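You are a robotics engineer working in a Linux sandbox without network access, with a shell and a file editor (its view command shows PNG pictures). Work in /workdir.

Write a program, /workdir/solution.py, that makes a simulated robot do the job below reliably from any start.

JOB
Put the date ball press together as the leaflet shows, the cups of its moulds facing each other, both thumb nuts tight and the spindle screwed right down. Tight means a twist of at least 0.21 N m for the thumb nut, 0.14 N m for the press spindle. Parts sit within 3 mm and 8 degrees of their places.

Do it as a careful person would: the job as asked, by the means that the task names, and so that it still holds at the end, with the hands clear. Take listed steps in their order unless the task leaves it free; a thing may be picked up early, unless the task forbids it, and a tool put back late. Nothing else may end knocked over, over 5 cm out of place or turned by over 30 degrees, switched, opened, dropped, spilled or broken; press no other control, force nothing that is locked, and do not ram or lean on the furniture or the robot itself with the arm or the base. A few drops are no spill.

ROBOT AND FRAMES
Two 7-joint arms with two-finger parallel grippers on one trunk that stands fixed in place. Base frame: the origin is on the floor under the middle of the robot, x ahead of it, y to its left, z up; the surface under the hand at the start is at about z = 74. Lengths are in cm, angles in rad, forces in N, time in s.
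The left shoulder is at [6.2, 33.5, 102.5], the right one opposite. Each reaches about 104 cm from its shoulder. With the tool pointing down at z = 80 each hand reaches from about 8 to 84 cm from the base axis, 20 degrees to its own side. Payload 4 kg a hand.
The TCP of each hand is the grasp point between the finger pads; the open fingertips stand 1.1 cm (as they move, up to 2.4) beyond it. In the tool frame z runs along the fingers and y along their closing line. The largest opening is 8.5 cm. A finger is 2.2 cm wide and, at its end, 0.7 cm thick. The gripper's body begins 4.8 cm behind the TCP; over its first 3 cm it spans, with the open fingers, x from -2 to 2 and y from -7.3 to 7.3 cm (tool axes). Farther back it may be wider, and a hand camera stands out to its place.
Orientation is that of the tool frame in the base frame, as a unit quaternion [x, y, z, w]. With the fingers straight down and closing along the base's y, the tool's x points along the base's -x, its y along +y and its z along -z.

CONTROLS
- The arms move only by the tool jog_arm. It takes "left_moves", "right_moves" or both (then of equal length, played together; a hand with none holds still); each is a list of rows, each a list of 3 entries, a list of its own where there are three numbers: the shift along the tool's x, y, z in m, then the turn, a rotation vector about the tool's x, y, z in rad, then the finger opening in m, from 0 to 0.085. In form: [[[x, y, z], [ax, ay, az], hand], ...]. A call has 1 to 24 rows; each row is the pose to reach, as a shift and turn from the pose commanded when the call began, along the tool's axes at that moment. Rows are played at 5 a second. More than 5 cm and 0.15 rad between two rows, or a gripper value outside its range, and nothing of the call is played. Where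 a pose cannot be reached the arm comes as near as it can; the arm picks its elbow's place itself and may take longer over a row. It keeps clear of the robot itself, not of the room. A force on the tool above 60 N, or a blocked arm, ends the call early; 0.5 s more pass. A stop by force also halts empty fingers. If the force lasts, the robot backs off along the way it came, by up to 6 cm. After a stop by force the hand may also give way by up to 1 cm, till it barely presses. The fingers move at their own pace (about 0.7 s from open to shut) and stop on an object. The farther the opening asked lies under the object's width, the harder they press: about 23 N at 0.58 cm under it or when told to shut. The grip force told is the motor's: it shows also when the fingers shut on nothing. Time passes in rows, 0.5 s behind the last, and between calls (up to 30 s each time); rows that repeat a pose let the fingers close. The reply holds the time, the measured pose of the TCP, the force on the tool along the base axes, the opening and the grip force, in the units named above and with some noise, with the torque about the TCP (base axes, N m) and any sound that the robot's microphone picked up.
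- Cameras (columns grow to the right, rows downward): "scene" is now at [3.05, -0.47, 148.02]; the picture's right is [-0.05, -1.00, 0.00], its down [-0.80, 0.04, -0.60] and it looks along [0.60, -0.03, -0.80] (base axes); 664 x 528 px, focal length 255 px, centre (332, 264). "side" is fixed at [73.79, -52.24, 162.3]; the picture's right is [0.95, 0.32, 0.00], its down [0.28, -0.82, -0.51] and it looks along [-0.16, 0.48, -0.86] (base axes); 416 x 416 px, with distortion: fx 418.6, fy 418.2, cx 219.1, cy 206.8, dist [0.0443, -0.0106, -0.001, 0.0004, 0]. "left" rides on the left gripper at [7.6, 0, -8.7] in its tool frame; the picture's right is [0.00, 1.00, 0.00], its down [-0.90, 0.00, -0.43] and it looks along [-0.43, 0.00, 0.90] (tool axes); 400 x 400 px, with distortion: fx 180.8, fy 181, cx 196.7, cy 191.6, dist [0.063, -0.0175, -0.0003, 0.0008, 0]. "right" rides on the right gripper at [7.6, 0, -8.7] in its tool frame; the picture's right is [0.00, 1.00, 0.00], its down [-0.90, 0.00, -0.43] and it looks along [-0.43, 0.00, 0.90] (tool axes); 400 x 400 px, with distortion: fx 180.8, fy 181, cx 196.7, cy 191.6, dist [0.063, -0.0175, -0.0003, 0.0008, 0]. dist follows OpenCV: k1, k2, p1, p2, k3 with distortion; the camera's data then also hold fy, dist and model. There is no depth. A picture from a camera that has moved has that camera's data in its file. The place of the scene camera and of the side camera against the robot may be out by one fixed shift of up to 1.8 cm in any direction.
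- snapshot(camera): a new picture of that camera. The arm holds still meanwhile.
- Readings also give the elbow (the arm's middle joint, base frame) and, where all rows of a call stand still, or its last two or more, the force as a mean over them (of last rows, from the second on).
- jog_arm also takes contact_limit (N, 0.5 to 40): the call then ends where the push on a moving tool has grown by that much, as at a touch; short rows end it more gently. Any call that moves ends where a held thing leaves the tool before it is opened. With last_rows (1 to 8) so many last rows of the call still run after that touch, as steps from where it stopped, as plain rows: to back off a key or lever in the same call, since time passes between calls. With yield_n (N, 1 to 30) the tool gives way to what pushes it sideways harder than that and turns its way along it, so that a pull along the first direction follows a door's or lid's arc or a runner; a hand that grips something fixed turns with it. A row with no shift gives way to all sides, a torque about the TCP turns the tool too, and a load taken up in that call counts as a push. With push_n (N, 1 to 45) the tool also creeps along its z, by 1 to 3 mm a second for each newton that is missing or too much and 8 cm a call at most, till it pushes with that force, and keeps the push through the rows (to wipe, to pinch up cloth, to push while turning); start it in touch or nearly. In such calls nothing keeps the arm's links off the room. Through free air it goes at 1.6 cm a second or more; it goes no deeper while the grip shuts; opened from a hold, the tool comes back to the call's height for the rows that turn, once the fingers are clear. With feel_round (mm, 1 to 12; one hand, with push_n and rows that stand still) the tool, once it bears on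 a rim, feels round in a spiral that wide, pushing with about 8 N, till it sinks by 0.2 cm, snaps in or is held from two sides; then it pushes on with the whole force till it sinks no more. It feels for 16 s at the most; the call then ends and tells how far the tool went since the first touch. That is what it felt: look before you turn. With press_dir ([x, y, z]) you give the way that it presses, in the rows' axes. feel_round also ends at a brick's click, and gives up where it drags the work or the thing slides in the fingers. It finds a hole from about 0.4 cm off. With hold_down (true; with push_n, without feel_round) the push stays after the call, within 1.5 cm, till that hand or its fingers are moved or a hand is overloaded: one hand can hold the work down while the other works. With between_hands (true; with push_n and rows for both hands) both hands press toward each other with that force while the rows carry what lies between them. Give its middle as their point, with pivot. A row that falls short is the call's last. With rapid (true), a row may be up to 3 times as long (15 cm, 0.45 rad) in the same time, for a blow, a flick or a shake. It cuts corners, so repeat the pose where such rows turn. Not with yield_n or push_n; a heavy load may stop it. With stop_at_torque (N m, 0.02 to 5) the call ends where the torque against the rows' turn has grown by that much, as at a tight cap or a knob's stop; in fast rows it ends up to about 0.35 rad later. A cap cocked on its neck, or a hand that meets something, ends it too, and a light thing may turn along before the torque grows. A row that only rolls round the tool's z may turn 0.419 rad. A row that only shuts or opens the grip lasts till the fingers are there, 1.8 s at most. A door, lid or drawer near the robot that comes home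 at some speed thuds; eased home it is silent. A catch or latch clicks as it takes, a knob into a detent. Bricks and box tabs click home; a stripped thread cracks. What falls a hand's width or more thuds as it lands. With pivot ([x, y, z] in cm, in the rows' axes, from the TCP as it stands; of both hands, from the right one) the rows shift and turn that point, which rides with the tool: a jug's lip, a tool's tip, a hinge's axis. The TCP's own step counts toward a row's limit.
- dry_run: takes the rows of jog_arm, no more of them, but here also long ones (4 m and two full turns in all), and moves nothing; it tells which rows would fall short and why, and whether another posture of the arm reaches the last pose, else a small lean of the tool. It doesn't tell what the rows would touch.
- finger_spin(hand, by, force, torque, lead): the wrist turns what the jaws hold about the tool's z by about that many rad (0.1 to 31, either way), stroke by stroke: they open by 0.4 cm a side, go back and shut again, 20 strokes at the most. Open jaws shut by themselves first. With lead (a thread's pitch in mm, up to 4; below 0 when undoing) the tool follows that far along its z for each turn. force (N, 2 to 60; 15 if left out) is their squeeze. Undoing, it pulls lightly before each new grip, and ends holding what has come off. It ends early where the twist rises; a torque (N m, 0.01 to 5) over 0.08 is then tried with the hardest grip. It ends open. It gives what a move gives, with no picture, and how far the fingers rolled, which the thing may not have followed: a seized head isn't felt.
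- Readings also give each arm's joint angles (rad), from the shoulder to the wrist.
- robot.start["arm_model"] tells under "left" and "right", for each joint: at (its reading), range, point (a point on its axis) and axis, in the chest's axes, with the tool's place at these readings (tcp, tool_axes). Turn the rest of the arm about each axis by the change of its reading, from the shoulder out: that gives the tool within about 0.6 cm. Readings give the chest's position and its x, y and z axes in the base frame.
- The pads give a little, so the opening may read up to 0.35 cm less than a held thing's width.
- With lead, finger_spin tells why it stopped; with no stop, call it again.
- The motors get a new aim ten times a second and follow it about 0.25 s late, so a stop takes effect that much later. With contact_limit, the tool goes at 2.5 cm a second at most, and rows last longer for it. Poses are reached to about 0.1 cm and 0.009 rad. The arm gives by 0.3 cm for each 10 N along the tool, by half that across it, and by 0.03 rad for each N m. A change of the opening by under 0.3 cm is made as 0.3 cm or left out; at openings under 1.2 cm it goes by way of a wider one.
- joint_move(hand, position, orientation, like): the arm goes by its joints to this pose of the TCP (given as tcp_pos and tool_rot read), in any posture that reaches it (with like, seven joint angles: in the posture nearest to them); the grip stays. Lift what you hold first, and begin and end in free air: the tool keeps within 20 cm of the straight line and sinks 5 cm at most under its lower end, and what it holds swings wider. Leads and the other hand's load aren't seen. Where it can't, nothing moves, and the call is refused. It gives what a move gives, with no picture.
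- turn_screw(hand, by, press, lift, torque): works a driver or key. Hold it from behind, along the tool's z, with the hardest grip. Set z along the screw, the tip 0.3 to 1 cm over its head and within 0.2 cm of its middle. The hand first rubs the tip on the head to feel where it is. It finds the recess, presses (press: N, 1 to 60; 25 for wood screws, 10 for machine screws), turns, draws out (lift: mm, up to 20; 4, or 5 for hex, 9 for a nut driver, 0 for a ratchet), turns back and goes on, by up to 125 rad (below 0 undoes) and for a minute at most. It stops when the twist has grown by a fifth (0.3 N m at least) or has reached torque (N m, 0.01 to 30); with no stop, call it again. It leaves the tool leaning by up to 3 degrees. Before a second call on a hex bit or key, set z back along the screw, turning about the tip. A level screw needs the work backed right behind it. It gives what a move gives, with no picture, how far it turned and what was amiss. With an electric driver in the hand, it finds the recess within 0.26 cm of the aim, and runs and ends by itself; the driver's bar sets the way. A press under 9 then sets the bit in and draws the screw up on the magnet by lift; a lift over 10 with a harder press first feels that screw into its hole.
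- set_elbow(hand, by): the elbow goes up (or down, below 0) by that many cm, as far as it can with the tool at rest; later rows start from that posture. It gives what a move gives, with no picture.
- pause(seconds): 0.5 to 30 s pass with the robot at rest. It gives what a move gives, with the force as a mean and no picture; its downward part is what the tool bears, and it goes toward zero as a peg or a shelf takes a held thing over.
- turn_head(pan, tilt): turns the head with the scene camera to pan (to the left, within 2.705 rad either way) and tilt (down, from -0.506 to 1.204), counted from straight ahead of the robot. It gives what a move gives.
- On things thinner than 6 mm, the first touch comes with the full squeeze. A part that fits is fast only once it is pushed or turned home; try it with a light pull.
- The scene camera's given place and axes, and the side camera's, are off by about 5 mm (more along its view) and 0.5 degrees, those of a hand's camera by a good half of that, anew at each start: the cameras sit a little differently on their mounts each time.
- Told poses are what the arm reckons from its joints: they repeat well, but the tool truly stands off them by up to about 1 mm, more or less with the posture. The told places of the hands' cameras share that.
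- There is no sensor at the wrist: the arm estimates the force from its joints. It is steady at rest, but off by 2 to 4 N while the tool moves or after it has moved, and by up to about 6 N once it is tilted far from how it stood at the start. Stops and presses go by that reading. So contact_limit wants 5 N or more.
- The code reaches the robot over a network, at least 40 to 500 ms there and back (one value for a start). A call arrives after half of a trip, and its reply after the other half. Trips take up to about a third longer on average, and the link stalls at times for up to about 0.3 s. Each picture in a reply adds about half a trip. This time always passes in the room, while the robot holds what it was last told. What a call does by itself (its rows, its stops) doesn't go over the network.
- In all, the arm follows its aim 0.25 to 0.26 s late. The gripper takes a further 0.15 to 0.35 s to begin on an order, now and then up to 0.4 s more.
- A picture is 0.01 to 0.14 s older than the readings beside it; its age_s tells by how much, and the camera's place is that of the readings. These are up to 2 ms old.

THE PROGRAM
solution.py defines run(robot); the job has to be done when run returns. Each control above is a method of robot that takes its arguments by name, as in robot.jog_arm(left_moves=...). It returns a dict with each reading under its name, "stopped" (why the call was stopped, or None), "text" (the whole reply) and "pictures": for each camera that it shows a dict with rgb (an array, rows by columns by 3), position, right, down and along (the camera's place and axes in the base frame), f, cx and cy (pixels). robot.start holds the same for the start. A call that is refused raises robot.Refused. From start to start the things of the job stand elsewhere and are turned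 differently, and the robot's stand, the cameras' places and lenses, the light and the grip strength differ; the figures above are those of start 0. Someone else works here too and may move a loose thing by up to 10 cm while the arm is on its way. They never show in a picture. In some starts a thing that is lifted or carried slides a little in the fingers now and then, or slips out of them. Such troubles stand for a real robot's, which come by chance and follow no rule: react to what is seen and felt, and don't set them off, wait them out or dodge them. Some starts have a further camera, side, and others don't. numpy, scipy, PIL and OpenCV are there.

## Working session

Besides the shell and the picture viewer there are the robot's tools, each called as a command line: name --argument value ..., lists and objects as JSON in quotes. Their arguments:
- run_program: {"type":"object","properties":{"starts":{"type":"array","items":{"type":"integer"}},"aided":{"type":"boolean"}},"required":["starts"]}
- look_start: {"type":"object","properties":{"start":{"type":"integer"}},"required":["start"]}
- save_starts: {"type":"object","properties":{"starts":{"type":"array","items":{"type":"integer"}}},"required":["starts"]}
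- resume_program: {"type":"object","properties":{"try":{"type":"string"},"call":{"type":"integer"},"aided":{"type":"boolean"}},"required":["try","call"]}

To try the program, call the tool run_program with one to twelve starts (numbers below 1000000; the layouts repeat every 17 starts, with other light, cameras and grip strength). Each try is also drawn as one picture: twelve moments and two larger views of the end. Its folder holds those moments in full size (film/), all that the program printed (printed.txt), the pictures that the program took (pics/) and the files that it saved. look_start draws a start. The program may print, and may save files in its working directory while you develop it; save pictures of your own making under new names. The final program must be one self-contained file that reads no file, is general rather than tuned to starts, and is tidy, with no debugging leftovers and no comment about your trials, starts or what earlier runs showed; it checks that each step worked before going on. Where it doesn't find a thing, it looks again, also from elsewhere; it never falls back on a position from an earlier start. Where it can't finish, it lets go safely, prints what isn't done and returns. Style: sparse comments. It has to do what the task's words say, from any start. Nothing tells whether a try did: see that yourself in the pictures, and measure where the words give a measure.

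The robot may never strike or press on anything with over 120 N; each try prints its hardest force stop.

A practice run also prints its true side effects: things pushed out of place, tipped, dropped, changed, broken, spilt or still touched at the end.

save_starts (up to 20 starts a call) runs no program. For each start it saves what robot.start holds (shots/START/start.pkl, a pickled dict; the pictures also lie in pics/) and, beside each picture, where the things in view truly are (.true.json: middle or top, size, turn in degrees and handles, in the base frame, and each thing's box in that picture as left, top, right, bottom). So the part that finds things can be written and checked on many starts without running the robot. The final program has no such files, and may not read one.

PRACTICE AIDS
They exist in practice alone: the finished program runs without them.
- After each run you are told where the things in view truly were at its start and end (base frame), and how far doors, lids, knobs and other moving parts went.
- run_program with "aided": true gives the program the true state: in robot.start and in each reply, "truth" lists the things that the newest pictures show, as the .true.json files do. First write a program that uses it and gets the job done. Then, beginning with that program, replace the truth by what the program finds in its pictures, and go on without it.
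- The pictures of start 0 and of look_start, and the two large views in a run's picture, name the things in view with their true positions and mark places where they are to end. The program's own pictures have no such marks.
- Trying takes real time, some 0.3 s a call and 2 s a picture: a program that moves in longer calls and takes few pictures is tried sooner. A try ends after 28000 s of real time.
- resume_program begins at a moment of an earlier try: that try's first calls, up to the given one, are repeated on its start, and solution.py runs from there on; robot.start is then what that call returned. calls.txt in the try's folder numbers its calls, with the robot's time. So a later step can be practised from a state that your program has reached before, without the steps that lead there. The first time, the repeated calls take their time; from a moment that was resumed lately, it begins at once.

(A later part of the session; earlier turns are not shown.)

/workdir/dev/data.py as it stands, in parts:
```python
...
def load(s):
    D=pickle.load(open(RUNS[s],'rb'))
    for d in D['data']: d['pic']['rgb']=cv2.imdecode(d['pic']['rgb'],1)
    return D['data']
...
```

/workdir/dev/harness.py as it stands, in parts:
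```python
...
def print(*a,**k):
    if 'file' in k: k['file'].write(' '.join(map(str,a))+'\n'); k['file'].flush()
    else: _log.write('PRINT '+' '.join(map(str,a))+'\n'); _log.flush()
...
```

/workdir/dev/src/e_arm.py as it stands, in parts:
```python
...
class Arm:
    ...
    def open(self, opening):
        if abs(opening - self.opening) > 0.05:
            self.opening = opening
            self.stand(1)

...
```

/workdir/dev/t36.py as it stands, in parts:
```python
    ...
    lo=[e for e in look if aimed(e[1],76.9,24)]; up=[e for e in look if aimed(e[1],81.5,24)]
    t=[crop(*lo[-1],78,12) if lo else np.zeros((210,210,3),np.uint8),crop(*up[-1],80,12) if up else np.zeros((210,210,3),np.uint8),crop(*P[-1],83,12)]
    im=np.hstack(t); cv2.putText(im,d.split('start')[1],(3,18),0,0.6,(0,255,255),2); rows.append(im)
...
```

View /workdir/tmp/check_035.png

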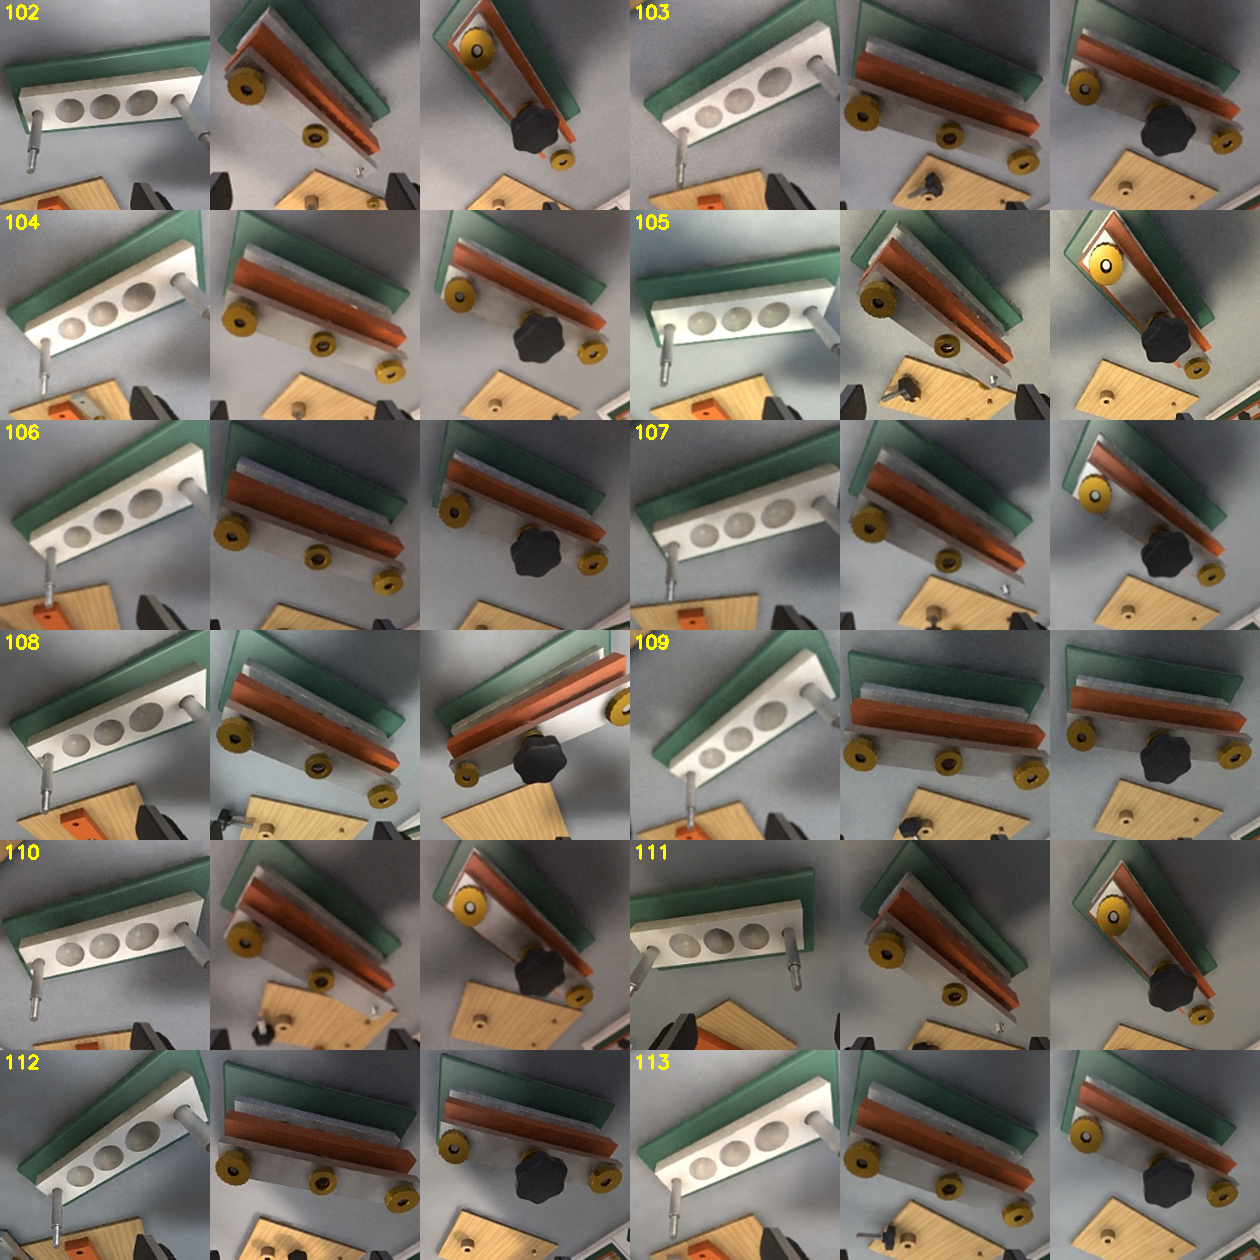

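run_program --starts '[114,115,116,117,118,119,120,121,122,123,124,125]'

```text
start 114: the program ran to its end; ended at 1413 s after 443 calls; force stops 0; side effects: none; picture: runs/036_start114/film.png
truly, at the start (base frame, cm): press base middle [63.7, -5.4, 80.1], turned 4.0 degrees; lower mould middle [48.0, 26.9, 75.7], turned 82.0 degrees; upper mould middle [63.1, 21.4, 76.2], turned -110.0 degrees; bridge bar middle [75.0, 27.2, 76.1], turned 77.0 degrees; coil spring middle [73.4, -31.6, 76.2], turned 19.0 degrees; coil spring middle [77.4, -37.2, 74.9], turned -101.0 degrees; thumb nut middle [65.5, -26.4, 75.7], turned 78.0 degrees; thumb nut middle [65.6, -38.5, 75.7], turned 91.0 degrees; press spindle middle [53.4, -29.9, 77.5], turned 23.0 degrees; mould board middle [62.8, 21.5, 74.5], turned -110.0 degrees; peg board middle [64.1, -30.7, 75.6], turned -102.0 degrees
truly, at the end (base frame, cm): press base middle [48.2, -2.2, 80.1], turned -12.0 degrees; lower mould middle [48.3, -2.3, 76.9], turned 168.0 degrees; upper mould middle [48.3, -2.3, 81.6], turned 168.0 degrees; bridge bar middle [48.2, -2.3, 84.9], turned -12.0 degrees; coil spring middle [40.6, -0.7, 79.2], turned 26.0 degrees; coil spring middle [55.9, -3.8, 79.2], turned 144.0 degrees; thumb nut middle [40.6, -0.6, 85.9], turned 25.0 degrees; thumb nut middle [55.9, -3.8, 85.9], turned 60.0 degrees; press spindle middle [48.2, -2.3, 86.3], turned -44.0 degrees; peg board middle [64.1, -30.7, 75.6], turned -102.0 degrees; mould board middle [62.8, 21.5, 74.5], turned -110.0 degrees
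the lower mould is in place
the spring is in place
the spring is in place
trying again: the upper mould is no longer where it was
the upper mould is in place
the bar is in place
the nut is in place
the nut is in place
the spindle is in place

start 115: the program ran to its end; ended at 1618 s after 438 calls; force stops 0; side effects: none; picture: runs/036_start115/film.png
truly, at the start (base frame, cm): press base middle [67.3, -14.0, 80.1], turned -20.0 degrees; lower mould middle [52.6, 23.9, 75.1], turned 94.0 degrees; upper mould middle [72.6, 18.0, 76.2], turned 85.0 degrees; bridge bar middle [78.5, 20.1, 76.1], turned -93.0 degrees; coil spring middle [83.4, -34.9, 75.2], turned -11.0 degrees; coil spring middle [71.0, -33.6, 76.2], turned 82.0 degrees; thumb nut middle [70.0, -29.5, 75.7], turned 90.0 degrees; thumb nut middle [70.0, -38.5, 75.7], turned 90.0 degrees; press spindle middle [57.9, -32.1, 77.5], turned 142.0 degrees; peg board middle [69.5, -34.0, 75.6], turned -90.0 degrees
truly, at the end (base frame, cm): press base middle [47.4, -3.8, 80.1], turned -25.0 degrees; lower mould middle [47.4, -3.8, 76.9], turned 155.0 degrees; upper mould middle [47.4, -3.7, 81.6], turned 155.0 degrees; bridge bar middle [47.3, -3.7, 84.9], turned -25.0 degrees; coil spring middle [54.4, -7.0, 79.2], turned -11.0 degrees; coil spring middle [40.3, -0.5, 79.2], turned 78.0 degrees; thumb nut middle [54.4, -7.1, 85.9], turned 52.0 degrees; thumb nut middle [40.3, -0.5, 85.9], turned 64.0 degrees; press spindle middle [47.3, -3.7, 86.3], turned -100.0 degrees; peg board middle [69.5, -34.0, 75.6], turned -90.0 degrees
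the lower mould is in place
the spring is in place
the spring is in place
the upper mould is in place
the bar is in place
the nut is in place
the nut is in place
the spindle is in place

start 116: the program ran to its end; ended at 1405 s after 439 calls; force stops 0; side effects: none; picture: runs/036_start116/film.png
truly, at the start (base frame, cm): press base middle [60.6, -3.9, 80.1], turned 177.0 degrees; lower mould middle [50.4, 22.1, 76.1], turned -93.0 degrees; upper mould middle [57.0, 19.9, 76.2], turned -97.0 degrees; bridge bar middle [70.0, 19.5, 76.1], turned -53.0 degrees; coil spring middle [44.3, -23.9, 74.9], turned -89.0 degrees; coil spring middle [68.8, -29.0, 76.2], turned 22.0 degrees; thumb nut middle [61.7, -19.7, 75.2], turned -57.0 degrees; thumb nut middle [62.1, -34.5, 75.7], turned 23.0 degrees; press spindle middle [52.0, -29.0, 78.3], turned 90.0 degrees; peg board middle [59.5, -29.0, 75.6], turned -90.0 degrees; mould board middle [58.8, 21.6, 74.5], turned -93.0 degrees
truly, at the end (base frame, cm): press base middle [47.9, -1.4, 80.1], turned 171.0 degrees; lower mould middle [47.9, -1.5, 76.9], turned -9.0 degrees; upper mould middle [47.9, -1.5, 81.6], turned -9.0 degrees; bridge bar middle [47.9, -1.4, 84.9], turned -9.0 degrees; coil spring middle [40.2, -0.3, 79.2], turned -106.0 degrees; coil spring middle [55.6, -2.6, 79.2], turned 38.0 degrees; thumb nut middle [40.1, -0.3, 85.9], turned -99.0 degrees; thumb nut middle [55.6, -2.6, 85.9], turned -3.0 degrees; press spindle middle [47.9, -1.4, 86.3], turned 78.0 degrees; peg board middle [59.5, -29.0, 75.6], turned -90.0 degrees; mould board middle [58.8, 21.6, 74.5], turned -93.0 degrees
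the lower mould is in place
the spring is in place
the spring is in place
the upper mould is in place
the bar is in place
the nut is in place
the nut is in place
the spindle is in place

start 117: the program ran to its end; ended at 1497 s after 454 calls; force stops 0; side effects: none; picture: runs/036_start117/film.png
truly, at the start (base frame, cm): press base middle [63.9, 6.1, 80.1], turned 176.0 degrees; lower mould middle [46.0, 31.3, 76.0], turned 151.0 degrees; upper mould middle [59.7, 29.8, 76.2], turned -99.0 degrees; bridge bar middle [67.8, 28.4, 76.1], turned -99.0 degrees; coil spring middle [69.8, -22.8, 76.2], turned -77.0 degrees; coil spring middle [75.0, -19.1, 74.9], turned -91.0 degrees; thumb nut middle [63.4, -20.1, 75.7], turned -84.0 degrees; thumb nut middle [61.6, -33.0, 74.9], turned 37.0 degrees; press spindle middle [51.9, -22.6, 78.3], turned 85.0 degrees; peg board middle [59.4, -23.2, 75.6], turned -95.0 degrees; mould board middle [59.4, 29.8, 74.5], turned -99.0 degrees
truly, at the end (base frame, cm): press base middle [48.1, 2.3, 80.1], turned -166.0 degrees; lower mould middle [48.1, 2.3, 76.9], turned -166.0 degrees; upper mould middle [48.1, 2.2, 81.6], turned -166.0 degrees; bridge bar middle [48.0, 2.3, 84.9], turned -166.0 degrees; coil spring middle [55.7, 4.2, 79.2], turned -66.0 degrees; coil spring middle [40.6, 0.4, 79.2], turned -100.0 degrees; thumb nut middle [40.5, 0.4, 85.9], turned -101.0 degrees; thumb nut middle [55.6, 4.2, 85.9], turned -16.0 degrees; press spindle middle [48.0, 2.3, 86.3], turned 88.0 degrees; mould board middle [59.4, 29.8, 74.5], turned -99.0 degrees; peg board middle [59.4, -23.2, 75.6], turned -95.0 degrees
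the lower mould is in place
trying again: the spring slipped out of the fingers
the spring is in place
the spring is in place
trying again: the upper mould slipped out of the fingers
the upper mould is in place
the bar is in place
the nut is in place
the nut is in place
the spindle is in place

start 118: the program ran to its end; ended at 1597 s after 498 calls; force stops 0; side effects: none; picture: runs/036_start118/film.png
truly, at the start (base frame, cm): press base middle [64.7, -4.4, 80.1], turned 72.0 degrees; lower mould middle [50.5, 21.4, 75.9], turned 73.0 degrees; upper mould middle [64.4, 22.2, 76.2], turned -90.0 degrees; bridge bar middle [78.0, 22.7, 75.8], turned -97.0 degrees; coil spring middle [74.5, -40.3, 74.9], turned -177.0 degrees; coil spring middle [76.7, -21.1, 76.2], turned -65.0 degrees; thumb nut middle [66.1, -26.3, 75.7], turned 32.0 degrees; thumb nut middle [68.5, -38.7, 75.3], turned -8.0 degrees; press spindle middle [57.1, -28.3, 78.3], turned 88.0 degrees; peg board middle [64.6, -28.6, 75.6], turned -92.0 degrees; mould board middle [64.1, 22.2, 74.5], turned -90.0 degrees
truly, at the end (base frame, cm): press base middle [48.1, -2.7, 80.1], turned 7.0 degrees; lower mould middle [48.0, -2.7, 76.9], turned 7.0 degrees; upper mould middle [48.1, -2.7, 81.6], turned -173.0 degrees; bridge bar middle [48.1, -2.7, 84.9], turned -173.0 degrees; coil spring middle [55.9, -1.7, 79.2], turned -145.0 degrees; coil spring middle [40.3, -3.6, 79.2], turned -73.0 degrees; thumb nut middle [55.8, -1.8, 85.9], turned 21.0 degrees; thumb nut middle [40.3, -3.6, 85.9], turned 76.0 degrees; press spindle middle [48.1, -2.7, 86.3], turned 78.0 degrees; peg board middle [64.6, -28.6, 75.6], turned -92.0 degrees; mould board middle [64.1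, 22.2, 74.5], turned -90.0 degrees
the lower mould is in place
the spring is in place
the spring is in place
the upper mould is in place
trying again: the bar has to be laid down for a better grasp
trying again: the bar slipped out of the fingers
trying again: the bar slipped out of the fingers
the bar is in place
the nut is in place
trying again: the nut has to be laid down for a better grasp
trying again: the nut has to be laid down for a better grasp
the nut is in place
the spindle is in place

start 119: the program ran to its end; ended at 1350 s after 426 calls; force stops 0; side effects: none; picture: runs/036_start119/film.png
truly, at the start (base frame, cm): press base middle [61.5, -7.7, 80.1], turned 156.0 degrees; lower mould middle [48.8, 25.6, 75.8], turned -47.0 degrees; upper mould middle [66.0, 25.4, 76.2], turned -92.0 degrees; bridge bar middle [74.2, 31.4, 76.1], turned -106.0 degrees; coil spring middle [57.8, -24.3, 76.2], turned -5.0 degrees; coil spring middle [71.7, -38.3, 76.2], turned -29.0 degrees; thumb nut middle [72.1, -23.5, 75.7], turned -24.0 degrees; thumb nut middle [67.3, -34.9, 75.7], turned 83.0 degrees; press spindle middle [60.0, -29.3, 78.3], turned 83.0 degrees; mould board middle [65.7, 25.4, 74.5], turned -92.0 degrees; peg board middle [67.4, -30.3, 75.6], turned -97.0 degrees
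truly, at the end (base frame, cm): press base middle [47.9, -3.0, 80.1], turned 160.0 degrees; lower mould middle [47.9, -3.1, 76.9], turned -20.0 degrees; upper mould middle [47.8, -3.1, 81.6], turned -20.0 degrees; bridge bar middle [47.8, -3.0, 84.9], turned -20.0 degrees; coil spring middle [40.6, -0.4, 79.2], turned 5.0 degrees; coil spring middle [55.3, -5.8, 79.2], turned -35.0 degrees; thumb nut middle [55.2, -5.7, 85.9], turned -70.0 degrees; thumb nut middle [40.6, -0.4, 85.9], turned 68.0 degrees; press spindle middle [47.8, -3.0, 86.3], turned 38.0 degrees; peg board middle [67.4, -30.3, 75.6], turned -97.0 degrees; mould board middle [65.7, 25.4, 74.5], turned -92.0 degrees
the lower mould is in place
the spring is in place
the spring is in place
the upper mould is in place
the bar is in place
the nut is in place
the nut is in place
the spindle is in place

start 120: the program ran to its end; ended at 1342 s after 417 calls; force stops 0; side effects: none; picture: runs/036_start120/film.png
truly, at the start (base frame, cm): press base middle [67.8, 4.9, 80.1], turned -177.0 degrees; lower mould middle [47.9, 33.8, 75.9], turned 180.0 degrees; upper mould middle [63.3, 33.4, 76.2], turned 79.0 degrees; bridge bar middle [76.7, 36.2, 75.9], turned -126.0 degrees; coil spring middle [73.5, -24.5, 76.2], turned 29.0 degrees; coil spring middle [78.7, -19.9, 74.9], turned 88.0 degrees; thumb nut middle [67.3, -14.5, 75.7], turned 63.0 degrees; thumb nut middle [62.7, -19.4, 75.7], turned -114.0 degrees; press spindle middle [54.0, -15.1, 77.5], turned 140.0 degrees; mould board middle [62.5, 31.5, 74.5], turned -93.0 degrees; peg board middle [63.9, -17.9, 75.6], turned -92.0 degrees
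truly, at the end (base frame, cm): press base middle [48.5, 3.0, 80.1], turned -175.0 degrees; lower mould middle [48.5, 3.1, 76.9], turned -175.0 degrees; upper mould middle [48.5, 3.0, 81.6], turned 5.0 degrees; bridge bar middle [48.5, 3.0, 84.9], turned -175.0 degrees; coil spring middle [56.2, 3.8, 79.2], turned 36.0 degrees; coil spring middle [40.7, 2.3, 79.2], turned 36.0 degrees; thumb nut middle [40.7, 2.3, 85.9], turned 50.0 degrees; thumb nut middle [56.2, 3.7, 85.9], turned -139.0 degrees; press spindle middle [48.5, 3.0, 86.3], turned -133.0 degrees; mould board middle [62.5, 31.5, 74.5], turned -93.0 degrees
the lower mould is in place
the spring is in place
the spring is in place
the upper mould is in place
the bar is in place
the nut is in place
the nut is in place
the spindle is in place

start 121: the program ran to its end; ended at 1653 s after 444 calls; force stops 0; side effects: none; picture: runs/036_start121/film.png
truly, at the start (base frame, cm): press base middle [68.0, 1.9, 80.1], turned -140.0 degrees; lower mould middle [45.8, 29.4, 75.6], turned -113.0 degrees; upper mould middle [63.7, 28.4, 76.2], turned -89.0 degrees; bridge bar middle [57.8, 26.7, 76.1], turned 96.0 degrees; coil spring middle [72.0, -14.7, 75.2], turned -41.0 degrees; coil spring middle [69.4, -27.4, 76.2], turned 42.0 degrees; thumb nut middle [67.8, -20.1, 75.7], turned 121.0 degrees; thumb nut middle [64.2, -25.6, 75.7], turned -74.0 degrees; press spindle middle [57.7, -23.0, 78.3], turned 85.0 degrees; mould board middle [63.4, 28.4, 74.5], turned -89.0 degrees; peg board middle [65.2, -23.7, 75.6], turned -95.0 degrees
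truly, at the end (base frame, cm): press base middle [48.3, -0.1, 80.1], turned 176.0 degrees; lower mould middle [48.4, -0.1, 76.9], turned 176.0 degrees; upper mould middle [48.3, -0.1, 81.6], turned -4.0 degrees; bridge bar middle [48.4, -0.1, 84.9], turned 176.0 degrees; coil spring middle [56.1, -0.6, 79.2], turned -39.0 degrees; coil spring middle [40.6, 0.5, 79.2], turned 45.0 degrees; thumb nut middle [56.1, -0.6, 85.9], turned 129.0 degrees; thumb nut middle [40.5, 0.4, 85.9], turned -113.0 degrees; press spindle middle [48.4, -0.1, 86.3], turned 89.0 degrees; mould board middle [63.4, 28.4, 74.5], turned -89.0 degrees; peg board middle [65.2, -23.7, 75.6], turned -95.0 degrees
the lower mould is in place
the spring is in place
the spring is in place
the upper mould is in place
the bar is in place
trying again: the nut slipped out of the fingers
the nut is in place
the nut is in place
the spindle is in place

start 122: the program ran to its end; ended at 1413 s after 439 calls; force stops 0; side effects: none; picture: runs/036_start122/film.png
truly, at the start (base frame, cm): press base middle [60.0, 0.2, 80.1], turned 111.0 degrees; lower mould middle [42.2, 24.8, 75.8], turned 156.0 degrees; upper mould middle [59.6, 25.9, 76.2], turned -88.0 degrees; bridge bar middle [73.8, 34.3, 75.8], turned -120.0 degrees; coil spring middle [74.1, -20.7, 74.9], turned 90.0 degrees; coil spring middle [66.4, -33.4, 75.2], turned -107.0 degrees; thumb nut middle [63.2, -14.7, 75.3], turned -101.0 degrees; thumb nut middle [56.2, -25.6, 75.7], turned 167.0 degrees; press spindle middle [48.3, -22.7, 77.5], turned -10.0 degrees; peg board middle [59.5, -24.0, 75.6], turned -90.0 degrees; mould board middle [59.3, 25.9, 74.5], turned -88.0 degrees
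truly, at the end (base frame, cm): press base middle [47.3, 0.5, 80.1], turned 158.0 degrees; lower mould middle [47.3, 0.5, 76.9], turned 158.0 degrees; upper mould middle [47.3, 0.5, 81.6], turned -22.0 degrees; bridge bar middle [47.3, 0.4, 84.9], turned 158.0 degrees; coil spring middle [54.4, -2.4, 79.2], turned -35.0 degrees; coil spring middle [40.0, 3.5, 79.2], turned -113.0 degrees; thumb nut middle [54.5, -2.4, 85.9], turned -111.0 degrees; thumb nut middle [40.1, 3.5, 85.9], turned 136.0 degrees; press spindle middle [47.3, 0.4, 86.3], turned -75.0 degrees; mould board middle [59.3, 25.9, 74.5], turned -88.0 degrees; peg board middle [59.5, -24.0, 75.6], turned -90.0 degrees
the lower mould is in place
the spring is in place
the spring is in place
the upper mould is in place
the bar is in place
the nut is in place
the nut is in place
the spindle is in place

start 123: the program ran to its end; ended at 1509 s after 441 calls; force stops 0; side effects: none; picture: runs/036_start123/film.png
truly, at the start (base frame, cm): press base middle [62.6, -4.9, 80.1], turned 74.0 degrees; lower mould middle [50.0, 25.0, 75.8], turned -9.0 degrees; upper mould middle [66.2, 24.4, 76.2], turned -98.0 degrees; bridge bar middle [78.5, 16.0, 75.8], turned -94.0 degrees; coil spring middle [50.6, -25.6, 75.2], turned 0.0 degrees; coil spring middle [75.8, -32.0, 76.2], turned 70.0 degrees; thumb nut middle [60.5, -23.3, 75.7], turned 24.0 degrees; thumb nut middle [64.7, -38.5, 74.9], turned 13.0 degrees; press spindle middle [57.0, -29.0, 78.3], turned 90.0 degrees; mould board middle [65.9, 24.4, 74.5], turned -98.0 degrees; peg board middle [64.5, -29.0, 75.6], turned -90.0 degrees
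truly, at the end (base frame, cm): press base middle [47.9, 0.6, 80.1], turned 6.0 degrees; lower mould middle [48.0, 0.6, 76.9], turned 6.0 degrees; upper mould middle [48.0, 0.6, 81.6], turned -174.0 degrees; bridge bar middle [48.0, 0.6, 84.9], turned -174.0 degrees; coil spring middle [55.7, 1.5, 79.2], turned 9.0 degrees; coil spring middle [40.2, -0.2, 79.2], turned 68.0 degrees; thumb nut middle [55.7, 1.5, 85.9], turned -25.0 degrees; thumb nut middle [40.2, -0.2, 85.9], turned -1.0 degrees; press spindle middle [48.0, 0.6, 86.3], turned 79.0 degrees; peg board middle [64.5, -29.0, 75.6], turned -90.0 degrees; mould board middle [65.9, 24.4, 74.5], turned -98.0 degrees
the lower mould is in place
the spring is in place
the spring is in place
the upper mould is in place
trying again: the bar has to be laid down for a better grasp
the bar is in place
the nut is in place
the nut is in place
the spindle is in place

start 124: the program ran to its end; ended at 1436 s after 439 calls; force stops 0; side effects: none; picture: runs/036_start124/film.png
truly, at the start (base frame, cm): press base middle [67.1, 5.4, 80.1], turned 15.0 degrees; lower mould middle [56.2, 34.6, 76.1], turned -107.0 degrees; upper mould middle [64.6, 32.0, 76.2], turned -107.0 degrees; bridge bar middle [76.3, 37.1, 76.1], turned 100.0 degrees; coil spring middle [60.1, -7.4, 76.2], turned 155.0 degrees; coil spring middle [49.2, -15.8, 74.9], turned 90.0 degrees; thumb nut middle [62.6, -11.8, 75.7], turned 73.0 degrees; thumb nut middle [65.0, -18.5, 75.7], turned 90.0 degrees; press spindle middle [57.0, -14.0, 78.3], turned 90.0 degrees; peg board middle [64.5, -14.0, 75.6], turned -90.0 degrees; mould board middle [64.3, 32.1, 74.5], turned -107.0 degrees
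truly, at the end (base frame, cm): press base middle [47.8, 8.6, 80.1], turned -10.0 degrees; lower mould middle [47.7, 8.5, 76.9], turned 170.0 degrees; upper mould middle [47.8, 8.5, 81.6], turned 170.0 degrees; bridge bar middle [47.8, 8.5, 84.9], turned 170.0 degrees; coil spring middle [55.4, 7.2, 79.2], turned 142.0 degrees; coil spring middle [40.2, 9.9, 79.2], turned 79.0 degrees; thumb nut middle [40.1, 10.0, 85.9], turned 62.0 degrees; thumb nut middle [55.4, 7.2, 85.9], turned 55.0 degrees; press spindle middle [47.8, 8.5, 86.3], turned 70.0 degrees; mould board middle [64.3, 32.1, 74.5], turned -107.0 degrees
the lower mould is in place
the spring is in place
the spring is in place
trying again: the upper mould slipped out of the fingers
the upper mould is in place
the bar is in place
the nut is in place
the nut is in place
the spindle is in place

start 125: the program ran to its end; ended at 1621 s after 485 calls; force stops 0; side effects: none; picture: runs/036_start125/film.png
truly, at the start (base frame, cm): press base middle [58.9, 0.3, 80.1], turned 169.0 degrees; lower mould middle [47.3, 24.3, 76.1], turned 118.0 degrees; upper mould middle [59.5, 25.6, 76.2], turned -88.0 degrees; bridge bar middle [72.8, 31.9, 76.0], turned 130.0 degrees; coil spring middle [61.3, -17.8, 76.2], turned -23.0 degrees; coil spring middle [74.0, -23.2, 74.9], turned -83.0 degrees; thumb nut middle [52.1, -21.1, 75.7], turned -159.0 degrees; thumb nut middle [62.9, -25.7, 75.7], turned 174.0 degrees; press spindle middle [45.4, -25.7, 76.5], turned -118.0 degrees; peg board middle [59.4, -25.4, 75.6], turned -81.0 degrees; mould board middle [59.2, 25.6, 74.5], turned -88.0 degrees; leaflet middle [86.7, -10.1, 87.3], turned -87.0 degrees
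truly, at the end (base frame, cm): press base middle [48.4, 0.5, 80.1], turned -176.0 degrees; lower mould middle [48.5, 0.5, 76.9], turned -176.0 degrees; upper mould middle [48.4, 0.5, 81.6], turned -176.0 degrees; bridge bar middle [48.4, 0.4, 84.9], turned -176.0 degrees; coil spring middle [56.3, 1.1, 79.2], turned -21.0 degrees; coil spring middle [40.7, 0.0, 79.2], turned -90.0 degrees; thumb nut middle [56.2, 1.0, 85.9], turned 179.0 degrees; thumb nut middle [40.6, -0.1, 85.9], turned 120.0 degrees; press spindle middle [48.4, 0.4, 86.3], turned 59.0 degrees; mould board middle [59.2, 25.6, 74.5], turned -88.0 degrees; peg board middle [59.4, -25.4, 75.6], turned -81.0 degrees
the lower mould is in place
the spring is in place
the spring is in place
the upper mould is in place
the bar is in place
trying again: the nut is not screwed down
the nut is in place
trying again: the nut is not screwed down
the nut is in place
trying again: the left arm fell short
the spindle is in place
```

```bash
cd /workdir && sed -i 's/crop(\*up\[-1\],80,12)/crop(*up[0],80,12)/' dev/t36.py && python3 dev/t36.py 035 && python3 dev/t36.py 036; cmp solution.py dev/final_candidate_1.py && echo same
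```

```text
same
```

View /workdir/tmp/check_036.png

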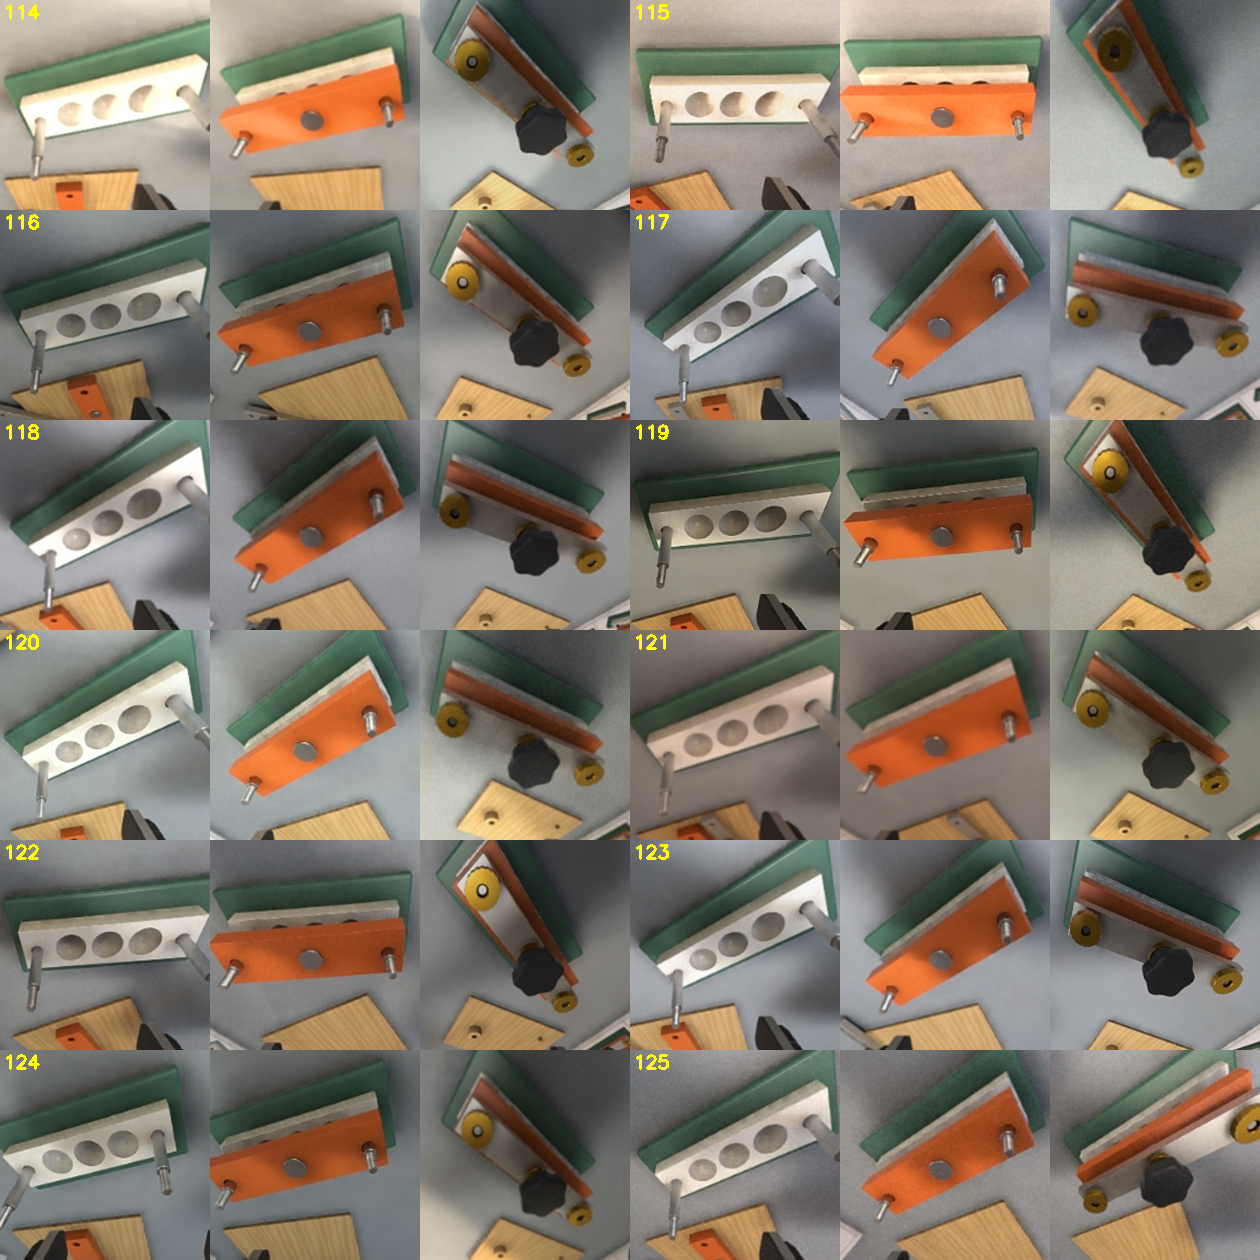

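View /workdir/tmp/check_035.png

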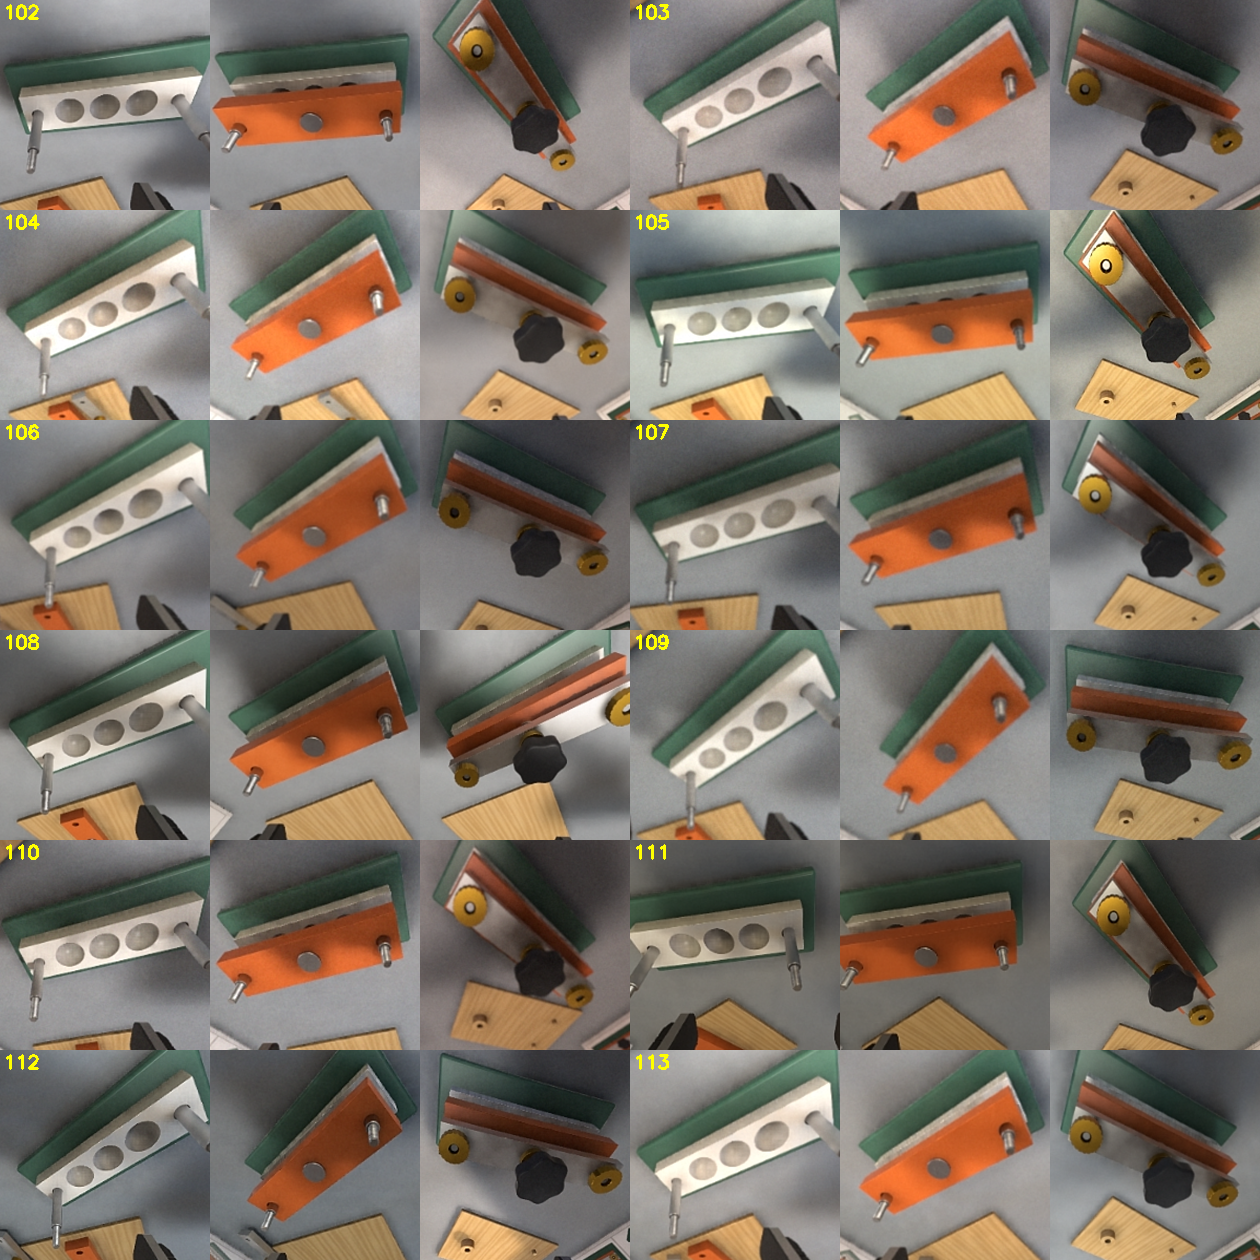

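```bash
cd /workdir; for d in runs/03[56]_start*; do echo "$d: $(grep 'trying\|giving' $d/printed.txt | sed 's/trying again: //' | tr '\n' ';')"; done; grep -l slipped runs/03[56]_start*/printed.txt | wc -l; cat runs/03[56]_start*/printed.txt | grep -c slipped; grep finger_spin runs/036_start125/calls.txt | tr '\n' ';'; for d in runs/03[56]_start*; do cmp -s $d/solution.py solution.py || echo differs $d; done
```

```text
runs/035_start102: the lower mould is no longer where it was;
runs/035_start103: the upper mould slipped out of the fingers;the nut did not go on;the spindle slipped out of the fingers;the spindle has to be laid down for a better grasp;
runs/035_start104: 
runs/035_start105: 
runs/035_start106: the bar has to be laid down for a better grasp;
runs/035_start107: 
runs/035_start108: the nut slipped out of the fingers;the nut slipped out of the fingers;the left arm fell short;
runs/035_start109: 
runs/035_start110: the fingers closed to 0.0 cm on the nut;
runs/035_start111: 
runs/035_start112: the lower mould slipped out of the fingers;the upper mould slipped out of the fingers;the bar has to be laid down for a better grasp;
runs/035_start113: the spindle did not go on;the spindle did not go on;the spindle has to be laid down for a better grasp;
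runs/036_start114: the upper mould is no longer where it was;
runs/036_start115: 
runs/036_start116: 
runs/036_start117: the spring slipped out of the fingers;the upper mould slipped out of the fingers;
runs/036_start118: the bar has to be laid down for a better grasp;the bar slipped out of the fingers;the bar slipped out of the fingers;the nut has to be laid down for a better grasp;the nut has to be laid down for a better grasp;
runs/036_start119: 
runs/036_start120: 
runs/036_start121: the nut slipped out of the fingers;
runs/036_start122: 
runs/036_start123: the bar has to be laid down for a better grasp;
runs/036_start124: the upper mould slipped out of the fingers;
runs/036_start125: the nut is not screwed down;the nut is not screwed down;the left arm fell short;
7
12
314 677.4 s finger_spin;315 737.4 s finger_spin;316 789.9 s finger_spin;317 796.4 s finger_spin;318 804.4 s finger_spin;319 829.3 s finger_spin;346 887.9 s finger_spin;347 895.3 s finger_spin;348 911.8 s finger_spin;394 1067.1 s finger_spin;395 1126.9 s finger_spin;396 1180.0 s finger_spin;397 1187.1 s finger_spin;398 1195.1 s finger_spin;399 1219.5 s finger_spin;422 1270.3 s finger_spin;423 1276.8 s finger_spin;424 1284.1 s finger_spin;425 1297.5 s finger_spin;474 1462.8 s finger_spin;475 1525.6 s finger_spin;476 1593.5 s finger_spin;477 1607.8 s finger_spin;
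```

```bash
cd /workdir && grep -l "fell short" runs/03[0-4]_start*/log.txt runs/028_start*/log.txt; f=$(grep -l "fell short" runs/03[0-2]_start*/log.txt | tail -1); echo $f; [ -n "$f" ] && grep -B12 -A14 -m1 "fell short" $f | cut -c1-170; sed -n '426,473p' runs/036_start125/calls.txt | awk '{printf "%s:%s ", $1,$4}'; echo; python3 - <<'EOF'
import glob,json,numpy as np
for f in sorted(glob.glob('/workdir/runs/036_start125/pics/*.json'))[-14:]:
    j=json.load(open(f)); print(f[-14:],np.round(j['position'],0),np.round(j['along'],2))
EOF
```

```text
runs/028_start52/log.txt

426:jog_arm 427:jog_arm 428:jog_arm 429:jog_arm 430:snapshot 431:jog_arm 432:snapshot 433:jog_arm 434:snapshot 435:jog_arm 436:snapshot 437:jog_arm 438:jog_arm 439:jog_arm 440:jog_arm 441:snapshot 442:jog_arm 443:jog_arm 444:jog_arm 445:jog_arm 446:jog_arm 447:jog_arm 448:jog_arm 449:jog_arm 450:jog_arm 451:snapshot 452:jog_arm 453:snapshot 454:jog_arm 455:snapshot 456:jog_arm 457:jog_arm 458:jog_arm 459:jog_arm 460:jog_arm 461:jog_arm 462:jog_arm 463:jog_arm 464:jog_arm 465:jog_arm 466:snapshot 467:jog_arm 468:snapshot 469:jog_arm 470:jog_arm 471:jog_arm 472:jog_arm 473:jog_arm 
466_right.json [ 41.  11. 102.] [ 0.33 -0.64 -0.7 ]
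468_right.json [ 32.   6. 102.] [ 0.32 -0.64 -0.7 ]
483_right.json [ 41.  11. 101.] [ 0.32 -0.63 -0.7 ]
485_right.json [ 32.   6. 101.] [ 0.33 -0.64 -0.7 ]
487_right.json [ 41. -19. 100.] [ 0.42 -0.09 -0.9 ]
489_right.json [ 38. -31. 100.] [ 0.42 -0.09 -0.9 ]
/495_left.json [ 29. -29.  86.] [ 0.8   0.19 -0.57]
/505_left.json [ 47.   7. 105.] [-0.28 -0.58 -0.77]
/507_left.json [ 55.   4. 105.] [-0.28 -0.57 -0.77]
/509_left.json [ 51.   6. 104.] [-0.27 -0.58 -0.77]
/520_left.json [ 40.  -6. 105.] [ 0.32  0.64 -0.7 ]
/523_left.json [ 49. -10. 105.] [ 0.32  0.64 -0.7 ]
/539_left.json [ 39.  -6. 104.] [ 0.32  0.63 -0.7 ]
/541_left.json [ 48. -10. 104.] [ 0.32  0.64 -0.7 ]
```

```bash
cd /workdir && for s in 025_start40 028_start57 030_start74 032_start91; do f=runs/$s/log.txt; [ -f $f ] && { echo "== $s"; sed -n '/ADD spindle/,$p' $f | grep -E "grasp|way_in|TROUBLE|joint_move|took" | cut -c1-150; }; done; python3 - <<'EOF'
import cv2,numpy as np
ims=[cv2.imread(f'/workdir/runs/036_start125/pics/{n}.png') for n in ('489_right','495_left','505_left')]
cv2.imwrite('/workdir/tmp/short.png',np.hstack(ims))
EOF
```

```text
== 025_start40
 407 1193.3  grasp right cost 9.78 RELAY w 1.0 open 2.6 lean 15 yaw 14 room [0.82 3.  ]
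 407 1193.3  grasp left cost 3.38 direct w 4.55 open 6.2 lean 30 yaw 14 room [1.14 3.  ]
 418 1217.5   took gap 4.56 force 29.1 [-0.    0.    1.09] pitch 64.7
 420 1223.5 TROUBLE reach: the left arm fell short (q0.52)
 426 1239.6  way_in yaw 64 lean 65 short 0.0
== 028_start57
 443 1280.8  grasp right cost 6.70 direct w 4.55 open 6.2 lean 35 yaw 5 room [0.24 3.  ]
 446 1300.0     joint_move right [ 41.46 -29.92 100.55]
 452 1311.5   took gap 4.6 force 24.8 [0.81 0.   1.44] pitch 70.3
 455 1316.7  way_in yaw 302 lean 70 short 0.0
 456 1318.7 TROUBLE reach: joint_move was refused: it found no way there; nothing moved (q0.49)
 457 1326.1     joint_move right [ 51.38 -12.34 104.74]
 458 1333.0     joint_move right [ 53.08   1.13 102.69]
== 030_start74
 618 1717.0  grasp right cost 9.91 RELAY w 1.0 open 2.6 lean 18 yaw 14 room [0.86 3.  ]
 618 1717.0  grasp left cost 3.58 direct w 4.55 open 6.2 lean 33 yaw 14 room [0.87 3.  ]
 627 1738.3   took gap 4.52 force 40.6 [0.05 0.   1.12] pitch 65.4
 630 1743.5  way_in yaw 60 lean 65 short 0.0
== 032_start91
 378 1183.3  grasp right cost 9.79 RELAY w 1.0 open 2.6 lean 15 yaw 13 room [0.81 3.  ]
 378 1183.3  grasp left cost 3.38 direct w 4.55 open 6.2 lean 30 yaw 14 room [1.13 3.  ]
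 389 1209.1   took gap 4.56 force 37.1 [-0.05  0.    1.1 ] pitch 65.2
 392 1214.4  way_in yaw 41 lean 65 short 0.0
```

View /workdir/tmp/short.png

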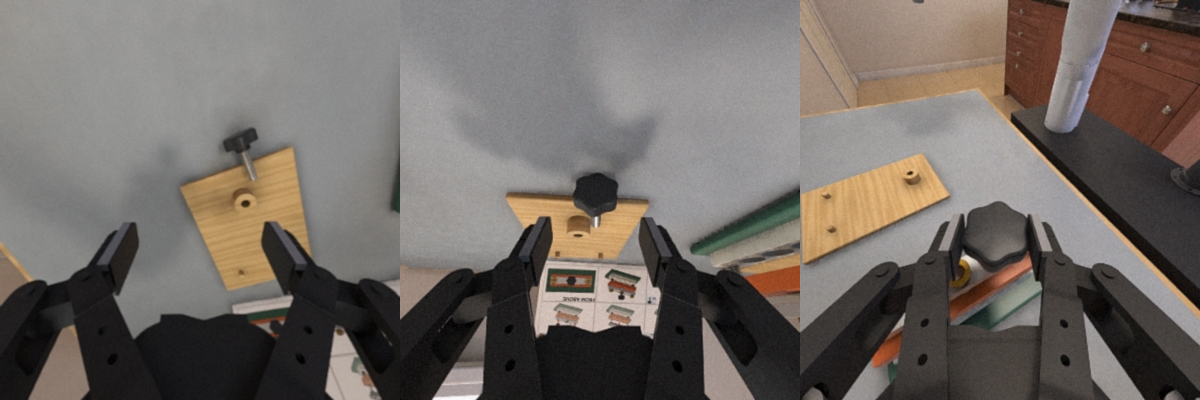

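```bash
cd /workdir && cmp solution.py dev/final_candidate_1.py && wc -l solution.py && grep -c "harness\|truth" solution.py; ls -d runs/00[0-3]* ; wc -l runs/002_start4/solution.py; tail -15 runs/002_start4/solution.py
```

```text
1778 solution.py
0
runs/002_start4
runs/003_start4wc: runs/002_start4/solution.py: No such file or directory
tail: cannot open 'runs/002_start4/solution.py' for reading: No such file or directory
```

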